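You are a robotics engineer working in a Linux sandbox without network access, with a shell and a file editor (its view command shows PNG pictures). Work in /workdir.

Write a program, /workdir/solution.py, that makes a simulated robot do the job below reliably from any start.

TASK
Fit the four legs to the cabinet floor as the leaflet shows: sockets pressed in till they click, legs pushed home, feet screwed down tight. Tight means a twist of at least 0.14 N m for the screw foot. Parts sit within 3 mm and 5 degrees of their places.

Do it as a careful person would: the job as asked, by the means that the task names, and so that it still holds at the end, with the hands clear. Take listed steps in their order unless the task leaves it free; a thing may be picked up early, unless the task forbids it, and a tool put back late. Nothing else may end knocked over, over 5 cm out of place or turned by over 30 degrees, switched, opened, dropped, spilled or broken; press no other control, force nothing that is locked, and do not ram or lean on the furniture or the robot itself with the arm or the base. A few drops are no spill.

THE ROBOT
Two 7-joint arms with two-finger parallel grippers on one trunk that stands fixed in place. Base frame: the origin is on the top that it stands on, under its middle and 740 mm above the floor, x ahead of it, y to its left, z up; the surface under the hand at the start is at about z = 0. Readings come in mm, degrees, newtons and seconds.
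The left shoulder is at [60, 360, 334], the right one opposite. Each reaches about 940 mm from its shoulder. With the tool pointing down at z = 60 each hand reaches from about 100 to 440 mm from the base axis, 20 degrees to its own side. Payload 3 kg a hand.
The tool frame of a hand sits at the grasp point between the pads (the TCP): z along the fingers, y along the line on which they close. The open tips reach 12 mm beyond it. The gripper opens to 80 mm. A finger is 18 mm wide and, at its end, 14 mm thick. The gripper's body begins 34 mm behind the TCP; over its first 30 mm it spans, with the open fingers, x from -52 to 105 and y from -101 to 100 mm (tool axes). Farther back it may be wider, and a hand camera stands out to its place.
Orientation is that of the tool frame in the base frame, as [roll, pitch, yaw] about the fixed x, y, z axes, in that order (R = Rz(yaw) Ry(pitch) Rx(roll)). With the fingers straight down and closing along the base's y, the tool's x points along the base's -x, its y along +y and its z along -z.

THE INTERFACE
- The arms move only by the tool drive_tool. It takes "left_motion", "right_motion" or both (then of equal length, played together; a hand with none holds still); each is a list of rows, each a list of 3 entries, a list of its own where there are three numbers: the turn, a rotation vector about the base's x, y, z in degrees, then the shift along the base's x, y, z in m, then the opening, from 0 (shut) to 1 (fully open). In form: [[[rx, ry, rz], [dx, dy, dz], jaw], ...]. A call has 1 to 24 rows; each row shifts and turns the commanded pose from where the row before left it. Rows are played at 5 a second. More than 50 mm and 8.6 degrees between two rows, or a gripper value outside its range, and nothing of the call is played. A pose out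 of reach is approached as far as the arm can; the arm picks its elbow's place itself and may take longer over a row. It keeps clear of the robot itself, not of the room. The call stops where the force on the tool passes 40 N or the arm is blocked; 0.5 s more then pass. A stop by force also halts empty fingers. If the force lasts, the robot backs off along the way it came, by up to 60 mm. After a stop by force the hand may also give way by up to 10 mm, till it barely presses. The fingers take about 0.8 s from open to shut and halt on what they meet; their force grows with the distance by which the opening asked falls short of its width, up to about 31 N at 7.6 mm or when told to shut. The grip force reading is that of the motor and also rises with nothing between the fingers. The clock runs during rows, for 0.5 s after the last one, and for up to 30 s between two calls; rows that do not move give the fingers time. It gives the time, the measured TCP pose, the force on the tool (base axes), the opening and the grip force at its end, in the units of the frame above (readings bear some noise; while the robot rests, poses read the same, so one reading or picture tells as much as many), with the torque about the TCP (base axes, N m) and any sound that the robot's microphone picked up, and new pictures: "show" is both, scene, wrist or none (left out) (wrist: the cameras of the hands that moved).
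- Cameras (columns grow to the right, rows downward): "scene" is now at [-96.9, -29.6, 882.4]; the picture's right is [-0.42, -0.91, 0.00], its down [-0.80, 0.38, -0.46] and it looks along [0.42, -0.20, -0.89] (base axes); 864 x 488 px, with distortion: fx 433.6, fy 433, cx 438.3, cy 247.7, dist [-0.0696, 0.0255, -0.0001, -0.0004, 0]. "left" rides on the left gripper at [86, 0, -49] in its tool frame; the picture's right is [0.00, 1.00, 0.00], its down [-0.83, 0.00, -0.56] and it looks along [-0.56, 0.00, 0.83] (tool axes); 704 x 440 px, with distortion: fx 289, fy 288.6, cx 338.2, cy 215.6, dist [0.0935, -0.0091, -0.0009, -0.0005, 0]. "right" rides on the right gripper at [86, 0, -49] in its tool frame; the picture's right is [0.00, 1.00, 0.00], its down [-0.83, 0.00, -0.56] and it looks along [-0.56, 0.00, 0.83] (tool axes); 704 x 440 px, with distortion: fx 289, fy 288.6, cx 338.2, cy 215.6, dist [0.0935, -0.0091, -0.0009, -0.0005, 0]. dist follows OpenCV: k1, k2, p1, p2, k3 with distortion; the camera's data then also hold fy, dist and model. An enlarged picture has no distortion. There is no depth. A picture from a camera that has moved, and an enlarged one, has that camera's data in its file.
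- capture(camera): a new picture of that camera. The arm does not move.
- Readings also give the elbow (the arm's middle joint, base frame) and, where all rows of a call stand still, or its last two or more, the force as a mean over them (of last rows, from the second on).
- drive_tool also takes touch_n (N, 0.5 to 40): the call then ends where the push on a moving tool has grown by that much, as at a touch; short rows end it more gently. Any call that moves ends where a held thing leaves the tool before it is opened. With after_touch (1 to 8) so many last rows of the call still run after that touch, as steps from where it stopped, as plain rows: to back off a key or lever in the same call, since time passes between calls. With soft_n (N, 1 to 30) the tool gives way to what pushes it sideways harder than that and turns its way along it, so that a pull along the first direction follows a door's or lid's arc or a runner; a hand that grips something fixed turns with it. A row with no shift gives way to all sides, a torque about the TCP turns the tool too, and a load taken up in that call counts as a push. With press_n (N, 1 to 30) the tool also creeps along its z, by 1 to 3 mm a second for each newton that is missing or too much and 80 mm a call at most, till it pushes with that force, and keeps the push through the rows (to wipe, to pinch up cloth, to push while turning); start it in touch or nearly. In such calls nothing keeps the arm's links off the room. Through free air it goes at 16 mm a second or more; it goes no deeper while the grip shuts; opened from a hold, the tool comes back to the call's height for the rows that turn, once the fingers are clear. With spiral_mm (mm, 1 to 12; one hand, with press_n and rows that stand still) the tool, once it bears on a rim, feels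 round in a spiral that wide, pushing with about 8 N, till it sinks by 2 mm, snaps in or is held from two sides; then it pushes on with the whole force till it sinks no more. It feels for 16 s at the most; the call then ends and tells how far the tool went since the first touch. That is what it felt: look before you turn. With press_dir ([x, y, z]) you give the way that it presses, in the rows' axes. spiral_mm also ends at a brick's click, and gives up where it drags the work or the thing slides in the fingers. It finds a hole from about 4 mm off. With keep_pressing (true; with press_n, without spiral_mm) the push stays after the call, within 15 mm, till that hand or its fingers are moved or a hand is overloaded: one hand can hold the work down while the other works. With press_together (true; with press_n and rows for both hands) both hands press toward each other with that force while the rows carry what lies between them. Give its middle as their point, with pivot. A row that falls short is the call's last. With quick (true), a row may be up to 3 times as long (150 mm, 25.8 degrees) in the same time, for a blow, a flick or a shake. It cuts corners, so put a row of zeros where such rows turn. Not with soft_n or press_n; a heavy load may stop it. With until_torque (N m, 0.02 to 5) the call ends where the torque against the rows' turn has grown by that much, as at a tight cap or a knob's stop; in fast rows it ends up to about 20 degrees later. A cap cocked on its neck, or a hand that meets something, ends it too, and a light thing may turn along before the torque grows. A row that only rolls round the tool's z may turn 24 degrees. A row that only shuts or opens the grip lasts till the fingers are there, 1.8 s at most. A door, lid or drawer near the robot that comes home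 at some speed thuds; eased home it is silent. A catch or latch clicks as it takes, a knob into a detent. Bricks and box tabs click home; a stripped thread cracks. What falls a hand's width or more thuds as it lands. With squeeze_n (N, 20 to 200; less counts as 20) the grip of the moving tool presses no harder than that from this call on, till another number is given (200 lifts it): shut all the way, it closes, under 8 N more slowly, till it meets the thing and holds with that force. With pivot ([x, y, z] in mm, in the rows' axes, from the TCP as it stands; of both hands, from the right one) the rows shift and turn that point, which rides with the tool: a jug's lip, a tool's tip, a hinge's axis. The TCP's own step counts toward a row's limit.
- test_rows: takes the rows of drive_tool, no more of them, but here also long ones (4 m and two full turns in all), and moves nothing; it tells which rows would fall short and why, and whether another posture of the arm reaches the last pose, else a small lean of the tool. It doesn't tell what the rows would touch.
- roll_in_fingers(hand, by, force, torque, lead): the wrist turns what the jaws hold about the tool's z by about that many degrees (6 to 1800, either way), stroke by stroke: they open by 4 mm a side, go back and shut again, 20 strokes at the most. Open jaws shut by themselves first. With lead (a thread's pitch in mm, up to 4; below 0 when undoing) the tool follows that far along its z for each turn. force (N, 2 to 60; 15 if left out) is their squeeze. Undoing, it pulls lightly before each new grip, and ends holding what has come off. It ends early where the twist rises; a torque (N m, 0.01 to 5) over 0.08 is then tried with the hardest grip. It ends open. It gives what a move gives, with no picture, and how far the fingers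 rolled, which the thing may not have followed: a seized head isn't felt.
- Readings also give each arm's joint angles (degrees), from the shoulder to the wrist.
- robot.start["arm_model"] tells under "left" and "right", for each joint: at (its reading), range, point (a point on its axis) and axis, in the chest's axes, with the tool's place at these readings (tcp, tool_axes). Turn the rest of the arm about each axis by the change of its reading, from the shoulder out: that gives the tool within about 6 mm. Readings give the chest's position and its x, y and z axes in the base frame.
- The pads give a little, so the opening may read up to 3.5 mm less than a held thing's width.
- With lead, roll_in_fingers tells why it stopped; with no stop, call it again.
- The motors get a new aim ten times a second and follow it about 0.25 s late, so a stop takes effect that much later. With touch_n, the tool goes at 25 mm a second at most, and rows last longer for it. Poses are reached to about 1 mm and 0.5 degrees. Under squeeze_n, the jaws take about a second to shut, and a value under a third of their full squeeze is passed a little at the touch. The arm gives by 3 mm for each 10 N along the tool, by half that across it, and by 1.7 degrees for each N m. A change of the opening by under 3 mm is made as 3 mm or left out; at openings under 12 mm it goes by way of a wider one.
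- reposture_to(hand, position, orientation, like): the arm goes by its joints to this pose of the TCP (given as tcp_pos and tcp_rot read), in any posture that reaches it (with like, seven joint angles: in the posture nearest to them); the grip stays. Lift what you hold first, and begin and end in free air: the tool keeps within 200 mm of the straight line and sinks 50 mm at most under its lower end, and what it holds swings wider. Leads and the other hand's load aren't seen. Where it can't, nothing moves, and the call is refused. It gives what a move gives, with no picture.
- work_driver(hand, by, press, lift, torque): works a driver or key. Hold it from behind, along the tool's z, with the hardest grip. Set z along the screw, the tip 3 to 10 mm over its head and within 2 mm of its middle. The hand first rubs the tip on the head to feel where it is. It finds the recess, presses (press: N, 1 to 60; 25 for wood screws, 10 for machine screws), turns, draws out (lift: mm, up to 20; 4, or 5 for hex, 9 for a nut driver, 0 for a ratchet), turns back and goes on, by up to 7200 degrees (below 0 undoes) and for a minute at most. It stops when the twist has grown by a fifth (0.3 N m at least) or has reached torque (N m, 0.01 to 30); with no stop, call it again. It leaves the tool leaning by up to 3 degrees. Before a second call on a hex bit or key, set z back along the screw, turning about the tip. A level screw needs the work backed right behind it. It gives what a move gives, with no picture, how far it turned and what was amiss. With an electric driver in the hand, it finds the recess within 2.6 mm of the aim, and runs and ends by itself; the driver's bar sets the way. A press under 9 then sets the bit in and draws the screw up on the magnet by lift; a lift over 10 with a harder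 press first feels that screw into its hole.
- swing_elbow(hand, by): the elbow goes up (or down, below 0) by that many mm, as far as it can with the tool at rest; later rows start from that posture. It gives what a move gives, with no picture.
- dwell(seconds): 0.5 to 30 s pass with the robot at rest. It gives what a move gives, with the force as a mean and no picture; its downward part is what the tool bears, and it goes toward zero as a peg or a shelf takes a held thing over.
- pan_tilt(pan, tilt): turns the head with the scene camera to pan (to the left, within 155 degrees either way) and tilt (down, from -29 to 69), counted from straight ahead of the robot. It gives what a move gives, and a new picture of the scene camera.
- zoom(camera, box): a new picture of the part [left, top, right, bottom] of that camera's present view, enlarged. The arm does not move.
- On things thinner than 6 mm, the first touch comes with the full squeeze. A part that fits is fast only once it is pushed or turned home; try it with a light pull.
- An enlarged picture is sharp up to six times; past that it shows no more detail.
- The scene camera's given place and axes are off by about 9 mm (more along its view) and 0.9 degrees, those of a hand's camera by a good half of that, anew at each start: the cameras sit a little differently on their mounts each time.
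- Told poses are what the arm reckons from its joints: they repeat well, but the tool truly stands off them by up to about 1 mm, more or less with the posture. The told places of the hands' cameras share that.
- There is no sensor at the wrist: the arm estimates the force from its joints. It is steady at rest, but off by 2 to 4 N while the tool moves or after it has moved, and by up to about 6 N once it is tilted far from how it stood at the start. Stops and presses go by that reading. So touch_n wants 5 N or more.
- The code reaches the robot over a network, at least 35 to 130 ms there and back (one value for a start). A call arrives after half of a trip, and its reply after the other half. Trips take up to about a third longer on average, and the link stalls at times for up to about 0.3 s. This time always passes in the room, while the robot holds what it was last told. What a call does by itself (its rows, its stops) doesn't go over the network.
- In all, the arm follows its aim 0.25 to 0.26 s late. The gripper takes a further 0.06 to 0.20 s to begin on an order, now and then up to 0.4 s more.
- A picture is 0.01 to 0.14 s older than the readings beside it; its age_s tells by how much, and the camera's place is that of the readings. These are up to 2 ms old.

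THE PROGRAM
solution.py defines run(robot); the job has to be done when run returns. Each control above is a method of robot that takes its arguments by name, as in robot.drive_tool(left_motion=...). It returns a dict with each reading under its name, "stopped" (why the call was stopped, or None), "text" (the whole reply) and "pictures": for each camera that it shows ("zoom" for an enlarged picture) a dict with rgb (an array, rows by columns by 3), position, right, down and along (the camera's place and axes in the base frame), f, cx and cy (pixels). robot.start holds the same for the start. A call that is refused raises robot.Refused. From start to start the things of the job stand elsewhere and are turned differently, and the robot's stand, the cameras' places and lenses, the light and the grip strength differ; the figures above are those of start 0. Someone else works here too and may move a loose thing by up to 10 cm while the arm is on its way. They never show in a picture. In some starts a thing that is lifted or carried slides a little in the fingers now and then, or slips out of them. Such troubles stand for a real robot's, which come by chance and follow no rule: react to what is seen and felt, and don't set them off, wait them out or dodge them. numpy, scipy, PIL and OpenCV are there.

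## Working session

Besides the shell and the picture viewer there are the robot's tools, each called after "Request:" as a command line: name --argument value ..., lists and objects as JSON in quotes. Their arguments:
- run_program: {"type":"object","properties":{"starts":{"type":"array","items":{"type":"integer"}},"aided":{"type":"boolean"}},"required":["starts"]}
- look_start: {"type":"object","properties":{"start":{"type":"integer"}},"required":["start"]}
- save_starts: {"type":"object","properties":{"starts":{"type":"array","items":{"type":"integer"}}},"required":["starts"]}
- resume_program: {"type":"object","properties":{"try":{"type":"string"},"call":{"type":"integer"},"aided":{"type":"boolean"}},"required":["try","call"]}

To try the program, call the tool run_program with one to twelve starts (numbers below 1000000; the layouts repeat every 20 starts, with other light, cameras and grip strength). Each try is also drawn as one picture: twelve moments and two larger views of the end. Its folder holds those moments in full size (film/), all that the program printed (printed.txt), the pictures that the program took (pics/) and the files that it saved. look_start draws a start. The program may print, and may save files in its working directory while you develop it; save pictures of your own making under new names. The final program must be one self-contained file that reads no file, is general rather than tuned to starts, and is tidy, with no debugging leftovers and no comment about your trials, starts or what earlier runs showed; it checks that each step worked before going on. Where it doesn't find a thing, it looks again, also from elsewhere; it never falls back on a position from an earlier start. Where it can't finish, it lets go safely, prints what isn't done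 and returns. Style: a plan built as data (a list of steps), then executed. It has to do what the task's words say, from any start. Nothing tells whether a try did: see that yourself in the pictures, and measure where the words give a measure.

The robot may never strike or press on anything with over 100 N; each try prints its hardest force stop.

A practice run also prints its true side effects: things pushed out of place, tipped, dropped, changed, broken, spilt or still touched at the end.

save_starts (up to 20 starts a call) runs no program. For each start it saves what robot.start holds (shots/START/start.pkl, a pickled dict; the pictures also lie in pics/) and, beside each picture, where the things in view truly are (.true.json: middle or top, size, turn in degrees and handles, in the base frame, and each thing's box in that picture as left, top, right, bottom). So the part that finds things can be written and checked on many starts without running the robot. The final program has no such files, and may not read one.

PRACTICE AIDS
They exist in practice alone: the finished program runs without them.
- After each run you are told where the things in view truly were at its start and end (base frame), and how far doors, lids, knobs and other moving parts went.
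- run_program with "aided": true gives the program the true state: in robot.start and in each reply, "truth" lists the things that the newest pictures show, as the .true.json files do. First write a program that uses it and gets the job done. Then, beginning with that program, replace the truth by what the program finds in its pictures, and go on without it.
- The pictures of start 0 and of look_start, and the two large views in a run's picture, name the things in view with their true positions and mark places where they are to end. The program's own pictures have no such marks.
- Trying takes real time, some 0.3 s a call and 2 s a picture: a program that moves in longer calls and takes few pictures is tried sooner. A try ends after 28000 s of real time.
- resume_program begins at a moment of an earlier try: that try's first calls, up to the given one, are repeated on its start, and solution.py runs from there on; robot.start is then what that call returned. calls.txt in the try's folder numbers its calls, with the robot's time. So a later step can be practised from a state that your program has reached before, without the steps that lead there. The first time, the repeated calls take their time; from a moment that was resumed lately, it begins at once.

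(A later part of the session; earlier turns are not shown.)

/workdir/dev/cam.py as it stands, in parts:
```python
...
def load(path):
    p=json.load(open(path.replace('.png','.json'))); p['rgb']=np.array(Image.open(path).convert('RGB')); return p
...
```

```bash
cd /workdir; ls; ls runs; cat dev/base.py; cat dev/e7.py; nproc; free -g
```

```text
dev
pics
runs
shots
solution.py
start0
002_start1
003_start0
004_start0
005_start0
006_start0
007_start0
008_start0
009_start0
010_start0
011_start0
import numpy as np, cv2, pickle, time
from scipy.spatial.transform import Rotation as Rot
from PIL import Image

def down(yaw=0.0, tilt=0.0):
    return Rot.from_euler('z', yaw, degrees=True) * Rot.from_euler('y', tilt, degrees=True) * Rot.from_euler('xyz', [180, 0, 180], degrees=True)

class R:
    def __init__(s, robot):
        s.robot = robot; s.last = robot.start; s.jaw = {'left': 1.0, 'right': 1.0}; s.n = 0
    def call(s, name, **k):
        r = getattr(s.robot, name)(**k)
        if 'left_tcp_pos' in r: s.last = r
        return r
    def pos(s, h): return np.array(s.last[h + '_tcp_pos'], float)
    def rot(s, h): return Rot.from_euler('xyz', s.last[h + '_tcp_rot'], degrees=True)
    def rows(s, h, p, R=None, jaw=None, step=45., astep=8., n=None):
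        d = np.array(p, float) - s.pos(h)
        rv = np.zeros(3) if R is None else (R * s.rot(h).inv()).as_rotvec(degrees=True)
        if jaw is not None: s.jaw[h] = jaw
        n = n or max(1, int(np.ceil(max(np.linalg.norm(d) / step, np.linalg.norm(rv) / astep))))
        return [[list(rv / n), list(d / n / 1000), s.jaw[h]]] * n
    def go(s, h, p, R=None, jaw=None, step=45., verbose=True, **k):
        rows = s.rows(h, p, R, jaw, step)
        if not k.get('touch_n'): rows = rows + [[[0, 0, 0], [0, 0, 0], s.jaw[h]]] * 2
        for i in range(0, len(rows), 24):
            r = s.call('drive_tool', **{h + '_motion': rows[i:i + 24]}, **k)
            if r['stopped']: break
        if verbose: s.say(h, 'go', np.round(p, 1))
        return r
    def say(s, h, *a):
        r = s.last
        print(h, *a, '| t', r['t'], r[h + '_tcp_pos'], r[h + '_tcp_rot'], 'F', r[h + '_force'], 'T', r[h + '_torque'], 'w', r[h + '_width'], r[h + '_finger_force'], 'q', r[h + '_joint angles'], 'stop', r['stopped'])
        ex = [l for l in r['text'].split('\n') if not l.startswith(('left_', 'right_', 't:', 'chest', 'head pan', 'left joints allow', 'right joints allow'))]
        if ex: print('     ', ex)
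    def cap(s, cam, name=None):
        r = s.robot.capture(camera=cam)
        return r['pictures'][cam]
    def zoom(s, cam, box):
        return s.robot.zoom(camera=cam, box=list(box))['pictures']['zoom']
    def truth(s, name=None, cam='left'):
        r = s.robot.capture(camera=cam)
        for t in r.get('truth', []):
            if t['name'] in ('cabinet leg', 'leg socket', 'screw foot') and (name is None or name == t['name']):
                c = t['centre']
                if -410 < c[1] < -40: print('      truth', t['name'], t['centre'], t.get('yaw'), t.get('tilt'), t.get('foot_top_z'))
    def zoomat(s, cam, P, half, pic=None):
        p = pic or s.cap(cam)
        c = (np.array(P, float) - p['position']) @ np.array([p['right'], p['down'], p['along']]).T
        Km = np.array([[p['f'], 0, p['cx']], [0, p['fy'], p['cy']], [0, 0, 1.]])
        u, v = cv2.projectPoints(c[None], np.zeros(3), np.zeros(3), Km, np.array(p['dist'], float))[0].ravel()
        H, W = p['rgb'].shape[:2]
        hw = half; hh = half * H / W
        u = min(max(u, hw), W - hw); v = min(max(v, hh), H - hh)
        return s.zoom(cam, [float(u - hw), float(v - hh), float(u + hw), float(v + hh)])
    def grip(s, h, jaw, n=1, **k):
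        s.jaw[h] = jaw
        r = s.call('drive_tool', **{h + '_motion': [[[0, 0, 0], [0, 0, 0], jaw]] * n}, **k)
        s.say(h, 'grip', jaw); return r
    def still(s, h, n=5, **k):
        r = s.call('drive_tool', **{h + '_motion': [[[0, 0, 0], [0, 0, 0], s.jaw[h]]] * n}, **k)
        s.say(h, 'still', k); return r
    def repo(s, h, p, R, like=None):
        k = {} if like is None else {'like': [float(x) for x in like]}
        s.call('reposture_to', hand=h, position=[float(x) for x in p], orientation=[float(x) for x in R.as_euler('xyz', degrees=True)], **k)
        s.say(h, 'repo', np.round(p, 1))
    def test(s, h, *poses):
        p0, R0 = s.pos(h), s.rot(h); rows = []
        for p, R in poses:
            rows.append([list((R * R0.inv()).as_rotvec(degrees=True)), list((np.array(p) - p0) / 1000), s.jaw[h]]); p0, R0 = np.array(p), R
        return s.robot.test_rows(**{h + '_motion': rows})['text']
def run(robot):
    s = R(robot); h = 'right'; s.jaw['left'] = 0; s.jaw[h] = 0.75
    H = np.array([251, -97, 0.])
    F = H + [0, 0, 127]
    for k in range(3):
        Rs = down(70 + 45, -20); z = Rs.as_matrix()[:, 2]
        if k == 0:
            s.go(h, F - 70 * z, Rs)
        s.go(h, F, Rs, step=15)
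        s.grip(h, 0, show='both' if k == 0 else 'none')
        s.say('left')
        for i in range(10):
            r = s.call('drive_tool', right_motion=[[[0, 0, -3], [0, 0, 0], 0]])
            print(k, i, r['t'], 'R', r['right_tcp_pos'], r['right_tcp_rot'], r['right_force'], r['right_torque'], 'L', r['left_tcp_rot'], r['left_force'], r['left_torque'], r['stopped'], r.get('heard'))
            if i % 5 == 4: s.truth()
        s.grip(h, 0.75)
        s.say('left')
        s.truth()
2
               total        used        free      shared  buff/cache   available
Mem:               3           0           3           0           0           3
Swap:              0           0           0
```

Request:
resume_program --try "runs/011_start0" --call 163 --aided true

```text
start 0: the program ran to its end; ended at 329 s after 49 calls; force stops 0; side effects: legs leg2 is still touched; picture: runs/012_start0/film.png
truly, at the start (base frame, mm): cabinet leg middle [426.0, 124.0, 62.0], turned -90.0 degrees; cabinet leg middle [426.0, 29.0, 62.0], turned -90.0 degrees; cabinet leg middle [426.0, -481.0, 62.0], turned -90.0 degrees; cabinet leg middle [426.0, -576.0, 62.0], turned -90.0 degrees; leg socket middle [216.0, 124.0, 44.0], turned -90.0 degrees; screw foot middle [321.0, 124.0, 35.0], turned -90.0 degrees; leg socket middle [216.0, 29.0, 44.0], turned -90.0 degrees; screw foot middle [321.0, 29.0, 35.0], turned -90.0 degrees; screw foot middle [321.0, -481.0, 35.0], turned -90.0 degrees; leg socket middle [216.0, -576.0, 44.0], turned -90.0 degrees; screw foot middle [321.0, -576.0, 35.0], turned -90.0 degrees; carton leaflet middle [626.0, -55.0, 133.0], turned 90.0 degrees; legs leaflet middle [589.0, -570.0, 133.0], turned -90.0 degrees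; cabinet floor middle [321.0, -226.0, 22.0], turned -90.0 degrees; legs kit board middle [321.0, -226.0, 18.0], turned -90.0 degrees
truly, at the end (base frame, mm): cabinet leg middle [251.0, -96.0, 75.0], turned -175.0 degrees; cabinet leg middle [426.0, -481.0, 62.0], turned -90.0 degrees; cabinet leg middle [426.0, -576.0, 62.0], turned -90.0 degrees; leg socket middle [216.0, 124.0, 44.0], turned -90.0 degrees; screw foot middle [321.0, 124.0, 35.0], turned -90.0 degrees; leg socket middle [251.0, -97.0, 39.0], turned -90.0 degrees; screw foot middle [251.0, -95.0, 112.0], turned -175.0 degrees; leg socket middle [216.0, -481.0, 44.0], turned -90.0 degrees; screw foot middle [321.0, -481.0, 35.0], turned -90.0 degrees; cabinet floor middle [321.0, -227.0, 22.0], turned -90.0 degrees; legs kit board middle [321.0, -226.0, 18.0], turned -90.0 degrees; carton leaflet middle [626.0, -55.0, 133.0], turned 90.0 degrees
.5] [3.9, -5.6, -5.2] [-0.34, 0.74, -0.69] None None
2 1 321.2 R [251.1, -97.4, 127.1] [-179.8, 20.1, -71.3] [-1.2, -2.0, 2.4] [-0.09, 0.26, 0.34] L [-178.1, -83.8, -112.4] [2.6, -4.7, -5.5] [-0.42, 0.59, -0.49] None None
2 2 322.2 R [250.9, -97.0, 127.2] [-179.9, 20.0, -74.3] [-0.5, -1.4, 3.7] [-0.14, 0.35, 0.5] L [-177.0, -84.0, -113.7] [2.1, -6.0, -6.7] [-0.68, 0.6, -0.64] None None
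2 3 322.9 R [251.3, -97.1, 127.3] [179.9, 20.1, -77.1] [-1.7, 1.0, 2.0] [-0.09, 0.28, 0.62] L [-179.4, -84.0, -111.5] [3.7, -6.6, -6.9] [-0.66, 0.76, -0.82] None None
2 4 323.7 R [251.0, -96.8, 127.2] [-179.9, 20.1, -80.1] [-0.5, 0.0, 4.3] [-0.06, 0.45, 0.66] L [-176.9, -84.0, -114.2] [3.2, -6.9, -6.2] [-0.63, 0.62, -0.89] None None
      truth cabinet leg [251.0, -96.0, 75.0] -160.0 1 [37.0, 113.0]
      truth leg socket [251.0, -97.0, 39.0] -90.0 0 [20.0, 57.0]
      truth screw foot [251.0, -95.0, 111.0] -160.0 1 [95.0, 128.0]
2 5 324.5 R [251.2, -96.9, 127.3] [179.9, 20.1, -83.4] [-0.7, 1.4, 3.3] [0.06, 0.27, 0.61] L [-179.7, -84.0, -111.2] [3.4, -9.2, -5.8] [-0.5, 0.73, -0.69] None None
2 6 325.3 R [251.3, -96.8, 127.3] [179.9, 20.1, -86.0] [-1.5, 2.0, 4.5] [-0.16, 0.33, 0.7] L [179.6, -84.0, -110.5] [3.7, -9.9, -6.0] [-0.53, 0.78, -0.78] None None
2 7 326.0 R [251.3, -96.7, 127.3] [179.9, 20.0, -89.2] [-2.0, 0.7, 5.0] [0.05, 0.28, 0.53] L [179.9, -84.0, -110.7] [4.3, -9.8, -6.0] [-0.52, 0.81, -0.76] None None
2 8 326.8 R [251.5, -97.0, 127.5] [179.8, 20.0, -92.2] [-3.5, 0.4, 3.8] [0.11, 0.18, 0.37] L [-179.4, -84.0, -111.3] [3.5, -10.6, -6.2] [-0.59, 0.8, -0.62] None None
2 9 327.5 R [251.2, -97.3, 127.4] [179.9, 20.2, -95.5] [-4.7, -0.6, 7.2] [0.01, 0.26, 0.35] L [-179.7, -83.9, -111.1] [4.5, -8.5, -6.9] [-0.63, 0.8, -0.69] None None
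      truth cabinet leg [251.0, -96.0, 75.0] -176.0 1 [37.0, 113.0]
      truth leg socket [251.0, -97.0, 39.0] -90.0 0 [20.0, 57.0]
      truth screw foot [252.0, -95.0, 111.0] -176.0 1 [95.0, 128.0]
right grip 0.75 | t 328.9 [251.2, -97.1, 127.4] [-180.0, 20.1, -95.7] F [-0.6, 1.0, 3.5] T [-0.1, 0.16, 0.0] w 59.8 0.1 q [67.7, -9.8, -2.6, 169.8, 81.5, 6.2, -99.6] stop None
left | t 328.9 [251.5, -96.0, 84.3] [-177.6, -84.1, -112.5] F [2.9, -8.4, -7.2] T [-0.72, 0.63, -0.24] w 27.0 31.3 q [36.3, 31.6, 9.9, 141.0, 113.5, 76.2, 4.8] stop None
      truth cabinet leg [251.0, -96.0, 75.0] -175.0 2 [37.0, 113.0]
      truth leg socket [251.0, -97.0, 39.0] -90.0 0 [20.0, 57.0]
      truth screw foot [251.0, -95.0, 112.0] -175.0 2 [95.0, 128.0]
```

```bash
cd /workdir; cut -c1-260 runs/012_start0/printed.txt; ls runs/012_start0/pics
```

```text
right go [ 261.1 -118.7  192.8] | t 290.9 [262.0, -119.0, 193.0] [179.8, 19.9, -65.3] F [0.9, -2.5, 0.7] T [0.06, 0.28, 0.11] w 60.1 0.0 q [47.7, -29.9, -2.8, 173.1, 32.0, 34.0, -95.8] stop None
right go [251. -97. 127.] | t 292.8 [250.6, -96.7, 126.8] [-179.9, 20.1, -64.7] F [1.0, -0.6, 1.6] T [0.0, 0.25, 0.14] w 60.1 0.1 q [63.4, -11.6, -8.2, 170.1, 55.6, 19.0, -112.7] stop None
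right grip 0 | t 294.3 [250.4, -97.1, 126.6] [180.0, 20.1, -64.7] F [-2.4, 0.8, 1.0] T [0.04, 0.19, 0.02] w 44.6 31.2 q [63.3, -11.7, -8.2, 170.2, 55.4, 19.1, -112.6] stop None
left | t 294.3 [252.6, -94.7, 84.1] [-179.0, -83.9, -111.0] F [3.3, -4.2, -6.3] T [-0.38, 0.73, -0.31] w 26.6 30.8 q [36.3, 31.5, 9.8, 141.1, 113.4, 76.1, 5.0] stop None
0 0 295.1 R [250.1, -96.9, 126.6] [-180.0, 20.1, -67.7] [-1.4, -0.9, 2.4] [-0.07, 0.05, 0.04] L [-179.3, -83.9, -110.8] [2.9, -3.1, -6.1] [-0.36, 0.75, -0.28] None None
0 1 296.1 R [250.2, -96.7, 126.6] [179.9, 20.0, -70.7] [-3.4, -3.6, 2.2] [0.14, 0.3, 0.03] L [-179.5, -84.1, -110.5] [3.9, -3.2, -5.8] [-0.36, 0.73, -0.23] None None
0 2 296.9 R [250.1, -96.9, 126.6] [180.0, 20.1, -73.8] [-1.7, -3.0, 4.1] [0.01, 0.01, 0.0] L [-179.7, -84.0, -110.4] [3.2, -2.5, -5.7] [-0.41, 0.73, -0.22] None None
0 3 297.6 R [250.0, -96.7, 126.5] [-179.9, 20.0, -76.6] [-2.4, -1.0, 3.0] [-0.06, 0.19, 0.06] L [-178.4, -84.0, -111.7] [3.3, -2.6, -5.6] [-0.43, 0.66, -0.26] None None
0 4 298.4 R [250.0, -96.6, 126.5] [-179.8, 19.9, -79.6] [-0.6, -1.4, 2.3] [-0.03, 0.35, 0.15] L [-178.1, -84.1, -112.0] [2.8, -3.4, -5.7] [-0.51, 0.71, -0.26] None None
      truth cabinet leg [251.0, -97.0, 75.0] -126.0 1 [37.0, 112.0]
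      truth leg socket [251.0, -97.0, 39.0] -90.0 0 [20.0, 57.0]
      truth screw foot [250.0, -96.0, 112.0] -104.0 1 [95.0, 128.0]
0 5 299.2 R [250.1, -96.7, 126.5] [180.0, 20.1, -82.5] [-0.9, -2.3, 2.3] [0.11, 0.19, 0.09] L [-179.6, -84.0, -110.6] [3.9, -2.8, -4.8] [-0.4, 0.83, -0.37] None None
0 6 299.9 R [250.0, -96.7, 126.5] [-179.8, 20.0, -85.5] [-0.8, -1.6, 2.9] [-0.08, 0.26, 0.2] L [-178.5, -84.1, -111.7] [4.1, -3.2, -5.5] [-0.49, 0.76, -0.45] None None
0 7 300.7 R [250.2, -96.9, 126.4] [180.0, 20.1, -88.5] [-2.3, -2.2, 2.9] [-0.04, 0.05, 0.19] L [179.8, -84.0, -110.1] [4.3, -3.2, -5.8] [-0.42, 0.81, -0.43] None None
0 8 301.4 R [250.3, -96.9, 126.4] [180.0, 20.2, -91.1] [-2.1, -1.2, 2.5] [0.01, 0.15, 0.28] L [179.3, -84.0, -109.7] [4.7, -2.9, -5.8] [-0.41, 0.87, -0.52] None None
0 9 302.2 R [250.1, -96.8, 126.4] [-179.9, 20.2, -94.4] [-0.8, -2.3, 3.1] [0.03, 0.06, 0.24] L [-179.6, -84.0, -110.9] [3.8, -2.8, -5.5] [-0.43, 0.83, -0.45] None None
      truth cabinet leg [251.0, -97.0, 75.0] -126.0 1 [37.0, 112.0]
      truth leg socket [251.0, -97.0, 39.0] -90.0 0 [20.0, 57.0]
      truth screw foot [251.0, -97.0, 111.0] -119.0 1 [95.0, 128.0]
right grip 0.75 | t 303.2 [250.1, -96.6, 126.5] [-179.9, 20.1, -94.9] F [0.0, -1.5, 3.2] T [0.12, 0.04, -0.04] w 60.5 0.0 q [69.4, -9.7, -4.1, 169.8, 81.8, 6.0, -100.6] stop None
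left | t 303.2 [252.1, -94.4, 83.9] [-178.7, -83.8, -111.3] F [4.1, -3.1, -6.2] T [-0.44, 0.74, -0.3] w 26.6 31.2 q [36.3, 31.4, 9.8, 141.2, 113.5, 76.0, 4.9] stop None
      truth cabinet leg [251.0, -97.0, 75.0] -126.0 1 [37.0, 112.0]
      truth leg socket [251.0, -97.0, 39.0] -90.0 0 [20.0, 57.0]
      truth screw foot [250.0, -97.0, 111.0] -119.0 1 [95.0, 128.0]
right go [251. -97. 127.] | t 305.0 [251.5, -96.8, 126.9] [-179.9, 19.8, -64.9] F [0.8, -1.9, 1.1] T [0.08, 0.24, 0.03] w 60.5 0.0 q [62.3, -11.6, -7.2, 170.0, 55.2, 19.1, -112.1] stop None
right grip 0 | t 306.7 [250.6, -97.2, 126.6] [179.7, 20.0, -65.0] F [-2.6, -1.8, 2.6] T [-0.05, 0.25, 0.03] w 44.6 31.4 q [62.2, -11.6, -7.3, 170.0, 55.0, 19.5, -112.1] stop None
left | t 306.7 [252.5, -94.2, 84.0] [178.8, -84.0, -108.8] F [4.3, -2.9, -5.9] T [-0.4, 0.85, -0.28] w 26.6 30.9 q [36.2, 31.5, 9.8, 141.2, 113.4, 76.2, 5.1] stop None
1 0 307.4 R [250.5, -97.1, 126.5] [179.9, 19.9, -67.6] [-2.5, -2.9, 5.3] [-0.09, 0.17, 0.26] L [-179.9, -84.0, -110.4] [3.5, -2.7, -5.6] [-0.37, 0.67, -0.45] None None
1 1 308.2 R [250.6, -97.1, 126.4] [179.8, 19.9, -70.2] [-3.0, -3.3, 3.2] [0.04, 0.16, 0.28] L [179.4, -84.0, -109.7] [3.9, -2.6, -5.8] [-0.42, 0.78, -0.48] None None
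1 2 308.9 R [250.4, -97.0, 126.4] [179.9, 19.7, -73.0] [-4.7, -2.7, 3.1] [-0.03, 0.29, 0.47] L [-179.1, -84.0, -111.6] [4.3, -2.0, -4.5] [-0.33, 0.73, -0.75] None None
1 3 309.7 R [250.5, -97.0, 126.4] [179.8, 19.9, -75.9] [-2.9, -1.3, 5.7] [-0.31, 0.27, 0.47] L [-179.6, -84.0, -111.1] [3.8, -4.1, -5.3] [-0.43, 0.7, -0.61] None None
1 4 310.4 R [250.2, -97.1, 126.4] [-179.9, 20.0, -78.8] [-3.4, -2.9, 5.6] [-0.18, 0.29, 0.57] L [-178.6, -83.9, -112.2] [4.4, -3.8, -5.4] [-0.44, 0.71, -0.75] None None
      truth cabinet leg [251.0, -97.0, 75.0] -133.0 1 [37.0, 112.0]
      truth leg socket [251.0, -97.0, 39.0] -90.0 0 [20.0, 57.0]
      truth screw foot [251.0, -96.0, 111.0] -133.0 1 [95.0, 128.0]
1 5 311.4 R [250.4, -97.3, 126.4] [179.9, 20.3, -82.0] [-1.2, -0.6, 3.0] [-0.04, 0.49, 0.71] L [-179.9, -83.9, -111.1] [4.2, -5.2, -6.3] [-0.44, 0.66, -0.83] None None
1 6 312.2 R [250.6, -97.0, 126.6] [179.9, 20.1, -85.0] [-1.2, 1.0, 2.2] [0.02, 0.27, 0.68] L [-179.6, -84.0, -111.4] [3.9, -6.6, -5.9] [-0.42, 0.71, -0.83] None None
1 7 312.9 R [250.5, -97.2, 126.5] [179.9, 20.0, -88.0] [-2.3, 0.7, 4.1] [-0.11, 0.18, 0.4] L [-179.2, -84.0, -111.6] [4.3, -4.8, -5.7] [-0.43, 0.68, -0.78] None None
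1 8 313.7 R [250.7, -97.3, 126.5] [179.8, 19.9, -91.0] [-2.3, 0.0, 6.5] [-0.17, 0.3, 0.37] L [-179.5, -84.0, -111.2] [4.0, -6.6, -5.7] [-0.37, 0.74, -0.72] None None
1 9 314.4 R [250.8, -96.9, 126.6] [-180.0, 19.8, -94.3] [-3.0, -0.1, 3.1] [0.09, 0.33, 0.3] L [-179.3, -83.9, -111.3] [4.1, -6.4, -5.2] [-0.3, 0.72, -0.58] None None
      truth cabinet leg [251.0, -96.0, 75.0] -147.0 1 [37.0, 112.0]
      truth leg socket [251.0, -97.0, 39.0] -90.0 0 [20.0, 57.0]
      truth screw foot [251.0, -96.0, 111.0] -147.0 1 [95.0, 128.0]
right grip 0.75 | t 316.3 [250.7, -96.9, 126.5] [179.9, 19.8, -93.9] F [0.4, -2.2, 2.6] T [0.01, 0.17, -0.05] w 59.8 0.1 q [67.9, -9.9, -3.3, 170.1, 78.6, 6.8, -99.0] stop None
left | t 316.3 [251.7, -95.3, 84.0] [-177.9, -84.0, -112.2] F [2.7, -5.9, -5.8] T [-0.5, 0.7, -0.17] w 27.0 31.5 q [36.3, 31.6, 9.9, 141.1, 113.5, 76.1, 4.8] stop None
      truth cabinet leg [251.0, -96.0, 75.0] -146.0 1 [37.0, 113.0]
      truth leg socket [251.0, -97.0, 39.0] -90.0 0 [20.0, 57.0]
      truth screw foot [251.0, -96.0, 111.0] -146.0 1 [95.0, 128.0]
right go [251. -97. 127.] | t 318.1 [252.2, -97.4, 127.4] [-180.0, 19.9, -66.0] F [-0.7, -0.9, 0.9] T [-0.03, -0.03, 0.11] w 59.8 0.0 q [61.7, -11.7, -6.5, 170.1, 56.0, 19.0, -111.8] stop None
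right grip 0 | t 319.7 [251.6, -97.5, 127.1] [-180.0, 20.2, -66.0] F [-1.3, -1.3, 1.8] T [0.04, -0.02, 0.11] w 44.6 31.3 q [61.9, -11.7, -6.7, 170.1, 56.6, 19.0, -112.4] stop None
left | t 319.7 [251.7, -95.2, 84.0] [-178.3, -84.0, -111.8] F [2.6, -5.6, -6.0] T [-0.45, 0.71, -0.18] w 27.0 31.0 q [36.3, 31.5, 9.9, 141.1, 113.5, 76.1, 4.9] stop None
2 0 320.5 R [251.5, -97.6, 127.1] [180.0, 20.3, -68.4] [-2.2, -0.6, 2.8] [0.01, 0.3, 0.51] L [179.9, -83.8, -110.5] [3.9, -5.6, -5.2] [-0.34, 0.74, -0.69] None None
2 1 321.2 R [251.1, -97.4, 127.1] [-179.8, 20.1, -71.3] [-1.2, -2.0, 2.4] [-0.09, 0.26, 0.34] L [-178.1, -83.8, -112.4] [2.6, -4.7, -5.5] [-0.42, 0.59, -0.49] None None
2 2 322.2 R [250.9, -97.0, 127.2] [-179.9, 20.0, -74.3] [-0.5, -1.4, 3.7] [-0.14, 0.35, 0.5] L [-177.0, -84.0, -113.7] [2.1, -6.0, -6.7] [-0.68, 0.6, -0.64] None None
2 3 322.9 R [251.3, -97.1, 127.3] [179.9, 20.1, -77.1] [-1.7, 1.0, 2.0] [-0.09, 0.28, 0.62] L [-179.4, -84.0, -111.5] [3.7, -6.6, -6.9] [-0.66, 0.76, -0.82] None None
2 4 323.7 R [251.0, -96.8, 127.2] [-179.9, 20.1, -80.1] [-0.5, 0.0, 4.3] [-0.06, 0.45, 0.66] L [-176.9, -84.0, -114.2] [3.2, -6.9, -6.2] [-0.63, 0.62, -0.89] None None
      truth cabinet leg [251.0, -96.0, 75.0] -160.0 1 [37.0, 113.0]
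      truth leg socket [251.0, -97.0, 39.0] -90.0 0 [20.0, 57.0]
      truth screw foot [251.0, -95.0, 111.0] -160.0 1 [95.0, 128.0]
2 5 324.5 R [251.2, -96.9, 127.3] [179.9, 20.1, -83.4] [-0.7, 1.4, 3.3] [0.06, 0.27, 0.61] L [-179.7, -84.0, -111.2] [3.4, -9.2, -5.8] [-0.5, 0.73, -0.69] None None
2 6 325.3 R [251.3, -96.8, 127.3] [179.9, 20.1, -86.0] [-1.5, 2.0, 4.5] [-0.16, 0.33, 0.7] L [179.6, -84.0, -110.5] [3.7, -9.9, -6.0] [-0.53, 0.78, -0.78] None None
2 7 326.0 R [251.3, -96.7, 127.3] [179.9, 20.0, -89.2] [-2.0, 0.7, 5.0] [0.05, 0.28, 0.53] L [179.9, -84.0, -110.7] [4.3, -9.8, -6.0] [-0.52, 0.81, -0.76] None None
2 8 326.8 R [251.5, -97.0, 127.5] [179.8, 20.0, -92.2] [-3.5, 0.4, 3.8] [0.11, 0.18, 0.37] L [-179.4, -84.0, -111.3] [3.5, -10.6, -6.2] [-0.59, 0.8, -0.62] None None
2 9 327.5 R [251.2, -97.3, 127.4] [179.9, 20.2, -95.5] [-4.7, -0.6, 7.2] [0.01, 0.26, 0.35] L [-179.7, -83.9, -111.1] [4.5, -8.5, -6.9] [-0.63, 0.8, -0.69] None None
      truth cabinet leg [251.0, -96.0, 75.0] -176.0 1 [37.0, 113.0]
      truth leg socket [251.0, -97.0, 39.0] -90.0 0 [20.0, 57.0]
      truth screw foot [252.0, -95.0, 111.0] -176.0 1 [95.0, 128.0]
right grip 0.75 | t 328.9 [251.2, -97.1, 127.4] [-180.0, 20.1, -95.7] F [-0.6, 1.0, 3.5] T [-0.1, 0.16, 0.0] w 59.8 0.1 q [67.7, -9.8, -2.6, 169.8, 81.5, 6.2, -99.6] stop None
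left | t 328.9 [251.5, -96.0, 84.3] [-177.6, -84.1, -112.5] F [2.9, -8.4, -7.2] T [-0.72, 0.63, -0.24] w 27.0 31.3 q [36.3, 31.6, 9.9, 141.0, 113.5, 76.2, 4.8] stop None
      truth cabinet leg [251.0, -96.0, 75.0] -175.0 2 [37.0, 113.0]
      truth leg socket [251.0, -97.0, 39.0] -90.0 0 [20.0, 57.0]
      truth screw foot [251.0, -95.0, 112.0] -175.0 2 [95.0, 128.0]
202_right.json
202_right.png
202_scene.json
202_scene.png
208_left.json
208_left.png
214_left.json
214_left.png
216_left.json
216_left.png
225_left.json
225_left.png
231_left.json
231_left.png
233_left.json
233_left.png
241_left.json
241_left.png
248_left.json
248_left.png
250_left.json
250_left.png
```

View /workdir/runs/012_start0/film.png

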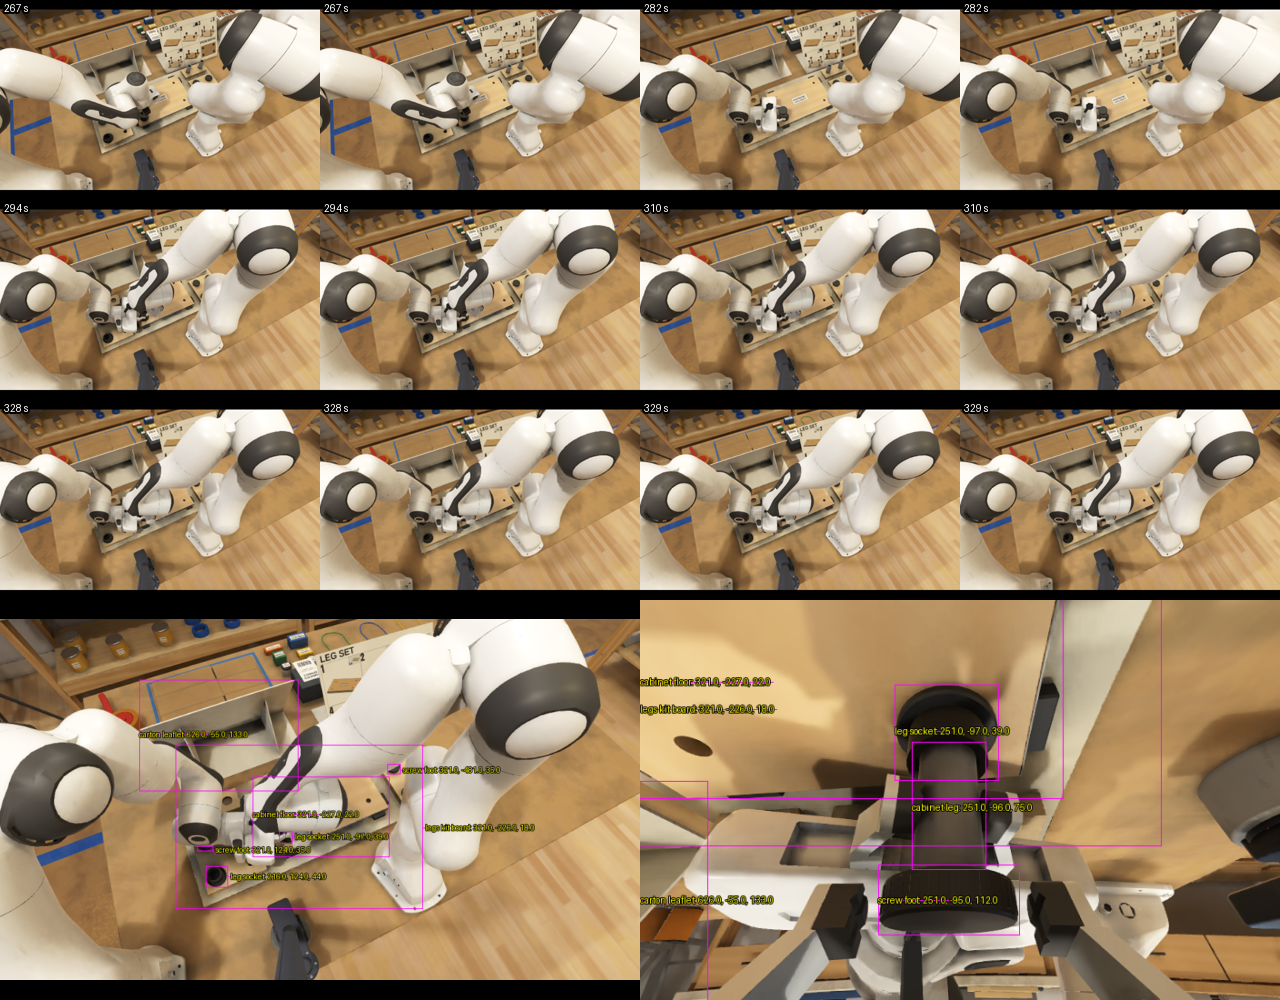

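```bash
cd /workdir; ls start0/pics shots/0 shots/0/pics pics | head -40; python3 -c "
import json
d=json.load(open('shots/0/pics/000_scene.true.json'))
print(type(d))
for t in (d if isinstance(d,list) else d.get('things',d)): print(t)
" | cut -c1-330; cat dev/kin2.py; cat dev/cam.py; grep -n "leg" runs/00[3-9]*/printed.txt | head -20 | cut -c1-200
```

```text
pics:
all0.png
all1.png
m.png

shots/0:
pics
start.pkl

shots/0/pics:
000_left.json
000_left.png
000_left.true.json
000_right.json
000_right.png
000_right.true.json
000_scene.json
000_scene.png
000_scene.true.json

start0/pics:
000_left.json
000_left.png
000_right.json
000_right.png
000_scene.json
000_scene.png
<class 'dict'>
{'name': 'cabinet leg', 'centre': [426.0, 124.0, 62.0], 'size': [28.0, 28.0, 75.0], 'yaw': -90.0, 'tilt': 0, 'foot_top_z': [24.0, 99.0], 'box': [247, 243, 272, 268]}
{'name': 'cabinet leg', 'centre': [426.0, 29.0, 62.0], 'size': [28.0, 28.0, 75.0], 'yaw': -90.0, 'tilt': 0, 'foot_top_z': [24.0, 99.0], 'box': [292, 226, 314, 252]}
{'name': 'cabinet leg', 'centre': [426.0, -481.0, 62.0], 'size': [28.0, 28.0, 75.0], 'yaw': -90.0, 'tilt': 0, 'foot_top_z': [24.0, 99.0], 'box': [502, 148, 518, 174]}
{'name': 'cabinet leg', 'centre': [426.0, -576.0, 62.0], 'size': [28.0, 28.0, 75.0], 'yaw': -90.0, 'tilt': 0, 'foot_top_z': [24.0, 99.0], 'box': [534, 135, 552, 162]}
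{'name': 'leg socket', 'centre': [216.0, 124.0, 44.0], 'size': [53.0, 53.0, 37.0], 'yaw': -90.0, 'tilt': 0, 'foot_top_z': [25.0, 62.0], 'box': [278, 334, 307, 362]}
{'name': 'screw foot', 'centre': [321.0, 124.0, 35.0], 'size': [45.0, 45.0, 32.0], 'yaw': -90.0, 'tilt': 0, 'foot_top_z': [19.0, 51.0], 'box': [264, 290, 288, 313]}
{'name': 'leg socket', 'centre': [216.0, 29.0, 44.0], 'size': [53.0, 53.0, 37.0], 'yaw': -90.0, 'tilt': 0, 'foot_top_z': [25.0, 62.0], 'box': [324, 316, 351, 342]}
{'name': 'screw foot', 'centre': [321.0, 29.0, 35.0], 'size': [45.0, 45.0, 32.0], 'yaw': -90.0, 'tilt': 0, 'foot_top_z': [19.0, 51.0], 'box': [308, 272, 332, 296]}
{'name': 'screw foot', 'centre': [321.0, -481.0, 35.0], 'size': [45.0, 45.0, 32.0], 'yaw': -90.0, 'tilt': 0, 'foot_top_z': [19.0, 51.0], 'box': [520, 190, 540, 209]}
{'name': 'leg socket', 'centre': [216.0, -576.0, 44.0], 'size': [53.0, 53.0, 37.0], 'yaw': -90.0, 'tilt': 0, 'foot_top_z': [25.0, 62.0], 'box': [580, 209, 591, 213]}
{'name': 'screw foot', 'centre': [321.0, -576.0, 35.0], 'size': [45.0, 45.0, 32.0], 'yaw': -90.0, 'tilt': 0, 'foot_top_z': [19.0, 51.0], 'box': [553, 177, 574, 195]}
{'name': 'carton leaflet', 'centre': [626.0, -55.0, 133.0], 'size': [420.0, 193.0, 265.0], 'yaw': 90.0, 'tilt': 0, 'foot_top_z': [0.0, 265.0], 'box': [199, 82, 410, 238]}
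{'name': 'legs leaflet', 'centre': [589.0, -570.0, 133.0], 'size': [420.0, 193.0, 265.0], 'yaw': -90.0, 'tilt': 0, 'foot_top_z': [0.0, 265.0], 'box': [419, 14, 587, 175]}
{'name': 'cabinet floor', 'centre': [321.0, -226.0, 22.0], 'size': [350.0, 230.0, 19.0], 'yaw': -90.0, 'tilt': 0, 'foot_top_z': [12.0, 31.0], 'box': [340, 178, 508, 321]}
{'name': 'legs kit board', 'centre': [321.0, -226.0, 18.0], 'size': [820.0, 320.0, 36.0], 'yaw': -90.0, 'tilt': 0, 'foot_top_z': [0.0, 36.0], 'box': [237, 144, 589, 390]}
import numpy as np, pickle
from scipy.spatial.transform import Rotation as Rot
d=pickle.load(open('/workdir/shots/0/start.pkl','rb'))
M=d['arm_model']; CH=np.array([0,0,334.])
def down(yaw=0.0, tilt=0.0):
    return (Rot.from_euler('z', yaw, degrees=True) * Rot.from_euler('y', tilt, degrees=True) * Rot.from_euler('xyz', [180, 0, 180], degrees=True)).as_matrix()
def rod(a,th):
    K=np.array([[0,-a[2],a[1]],[a[2],0,-a[0]],[-a[1],a[0],0]])
    return np.eye(3)+np.sin(th)[:,None,None]*K+(1-np.cos(th))[:,None,None]*(K@K)
def fk(h,Q):
    m=M[h]; Q=np.atleast_2d(Q); n=len(Q); R=np.tile(np.eye(3),(n,1,1)); t=np.zeros((n,3)); P=[];A=[]
    for i in range(7):
        p=np.array(m['point'][i]); a=np.array(m['axis'][i]); a=a/np.linalg.norm(a)
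        P.append(R@p+t+CH); A.append(R@a)
        r=rod(a,np.radians(Q[:,i]-m['at'][i]))
        t=t+np.einsum('nij,nj->ni',R,p-r@p); R=R@r
    return R@np.array(m['tcp'])+t+CH, R@np.array(m['tool_axes']).T, np.stack(P,1), np.stack(A,1)
def ik(h,p,R,Q,it=40,mar=3):
    lo,hi=np.array(M[h]['range']).T; Q=Q.copy()
    for _ in range(it):
        T,Rr,P,A=fk(h,Q)
        e=np.c_[p-T,200*Rot.from_matrix(R@Rr.transpose(0,2,1)).as_rotvec()]
        J=np.concatenate([np.cross(A,T[:,None]-P),200*A],2).transpose(0,2,1)
        dq=np.einsum('nji,nj->ni',J,np.linalg.solve(J@J.transpose(0,2,1)+100*np.eye(6),e[...,None])[...,0])
        dq=np.degrees(dq); dq*=np.minimum(1,25/(np.abs(dq).max(1,keepdims=True)+1e-9))
        Q=np.clip(Q+dq,lo+mar,hi-mar)
    return Q,np.linalg.norm(e,axis=1)
def seeds(h,n=200,seed=0):
    lo,hi=np.array(M[h]['range']).T
    return np.random.default_rng(seed).uniform(lo,hi,(n,7))
def margin(h,Q):
    lo,hi=np.array(M[h]['range']).T
    return np.minimum(Q-lo,hi-Q).min(1)
import numpy as np, cv2, json
from PIL import Image
def load(path):
    p=json.load(open(path.replace('.png','.json'))); p['rgb']=np.array(Image.open(path).convert('RGB')); return p
def K(p): return np.array([[p['f'],0,p['cx']],[0,p.get('fy',p['f']),p['cy']],[0,0,1.]])
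def axes(p): return np.array([p['right'],p['down'],p['along']],float).T
def rays(p,uv):
    uv=np.array(uv,float).reshape(-1,1,2)
    n=cv2.undistortPointsIter(uv,K(p),np.array(p.get('dist',[0]*5),float),None,None,(3,30,1e-8)).reshape(-1,2)
    return np.c_[n,np.ones(len(n))]@axes(p).T
def onplane(p,uv,z):
    d=rays(p,uv); o=np.array(p['position']); return o+d*((z-o[2])/d[:,2])[:,None]
def project(p,X):
    c=(np.array(X,float).reshape(-1,3)-p['position'])@axes(p)
    return cv2.projectPoints(c,np.zeros(3),np.zeros(3),K(p),np.array(p.get('dist',[0]*5),float))[0].reshape(-1,2)
runs/004_start0/printed.txt:35:      truth {'name': 'leg socket', 'centre': [250.0, -91.0, 50.0], 'size': [53.0, 53.0, 37.0], 'yaw': -90.0, 'tilt': 0, 'foot_top_z': [31.0, 68.0]}
runs/004_start0/printed.txt:39:      truth {'name': 'leg socket', 'centre': [250.0, -91.0, 49.0], 'size': [53.0, 53.0, 37.0], 'yaw': -90.0, 'tilt': 0, 'foot_top_z': [31.0, 68.0]}
runs/004_start0/printed.txt:43:      truth {'name': 'leg socket', 'centre': [250.0, -91.0, 49.0], 'size': [53.0, 53.0, 37.0], 'yaw': -90.0, 'tilt': 0, 'foot_top_z': [31.0, 68.0]}
runs/004_start0/printed.txt:47:      truth {'name': 'leg socket', 'centre': [251.0, -92.0, 49.0], 'size': [53.0, 53.0, 37.0], 'yaw': -90.0, 'tilt': 1, 'foot_top_z': [30.0, 69.0]}
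runs/004_start0/printed.txt:53:      truth {'name': 'leg socket', 'centre': [251.0, -100.0, 48.0], 'size': [53.0, 53.0, 37.0], 'yaw': -90.0, 'tilt': 12, 'foot_top_z': [24.0, 72.0]}
runs/005_start0/printed.txt:20:      truth leg socket [251.0, -96.0, 38.0] -90.0 0 [20.0, 57.0]
runs/005_start0/printed.txt:25:      truth leg socket [251.0, -96.0, 39.0] -90.0 0 [20.0, 57.0]
runs/005_start0/printed.txt:37:      truth cabinet leg [251.0, -96.0, 75.0] -90.0 0 [37.0, 112.0]
runs/005_start0/printed.txt:38:      truth leg socket [251.0, -96.0, 39.0] -90.0 0 [20.0, 57.0]
runs/005_start0/printed.txt:45:      truth cabinet leg [252.0, -97.0, 74.0] -90.0 1 [36.0, 112.0]
runs/005_start0/printed.txt:46:      truth leg socket [251.0, -96.0, 38.0] -90.0 0 [20.0, 57.0]
runs/005_start0/printed.txt:51:      truth cabinet leg [251.0, -96.0, 74.0] -90.0 0 [37.0, 112.0]
runs/005_start0/printed.txt:52:      truth leg socket [251.0, -96.0, 39.0] -90.0 0 [20.0, 57.0]
runs/005_start0/printed.txt:64:      truth cabinet leg [251.0, -96.0, 75.0] -90.0 1 [37.0, 112.0]
runs/005_start0/printed.txt:65:      truth leg socket [251.0, -96.0, 39.0] -90.0 0 [20.0, 57.0]
runs/005_start0/printed.txt:68:      truth cabinet leg [251.0, -96.0, 74.0] -90.0 0 [37.0, 112.0]
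runs/005_start0/printed.txt:69:      truth leg socket [251.0, -96.0, 39.0] -90.0 0 [20.0, 57.0]
runs/006_start0/printed.txt:7:      truth cabinet leg [251.0, -97.0, 74.0] -169.0 0 [37.0, 112.0]
runs/006_start0/printed.txt:20:      truth cabinet leg [251.0, -96.0, 75.0] -104.0 0 [37.0, 112.0]
runs/006_start0/printed.txt:21:      truth leg socket [251.0, -96.0, 39.0] -90.0 0 [20.0, 57.0]
```

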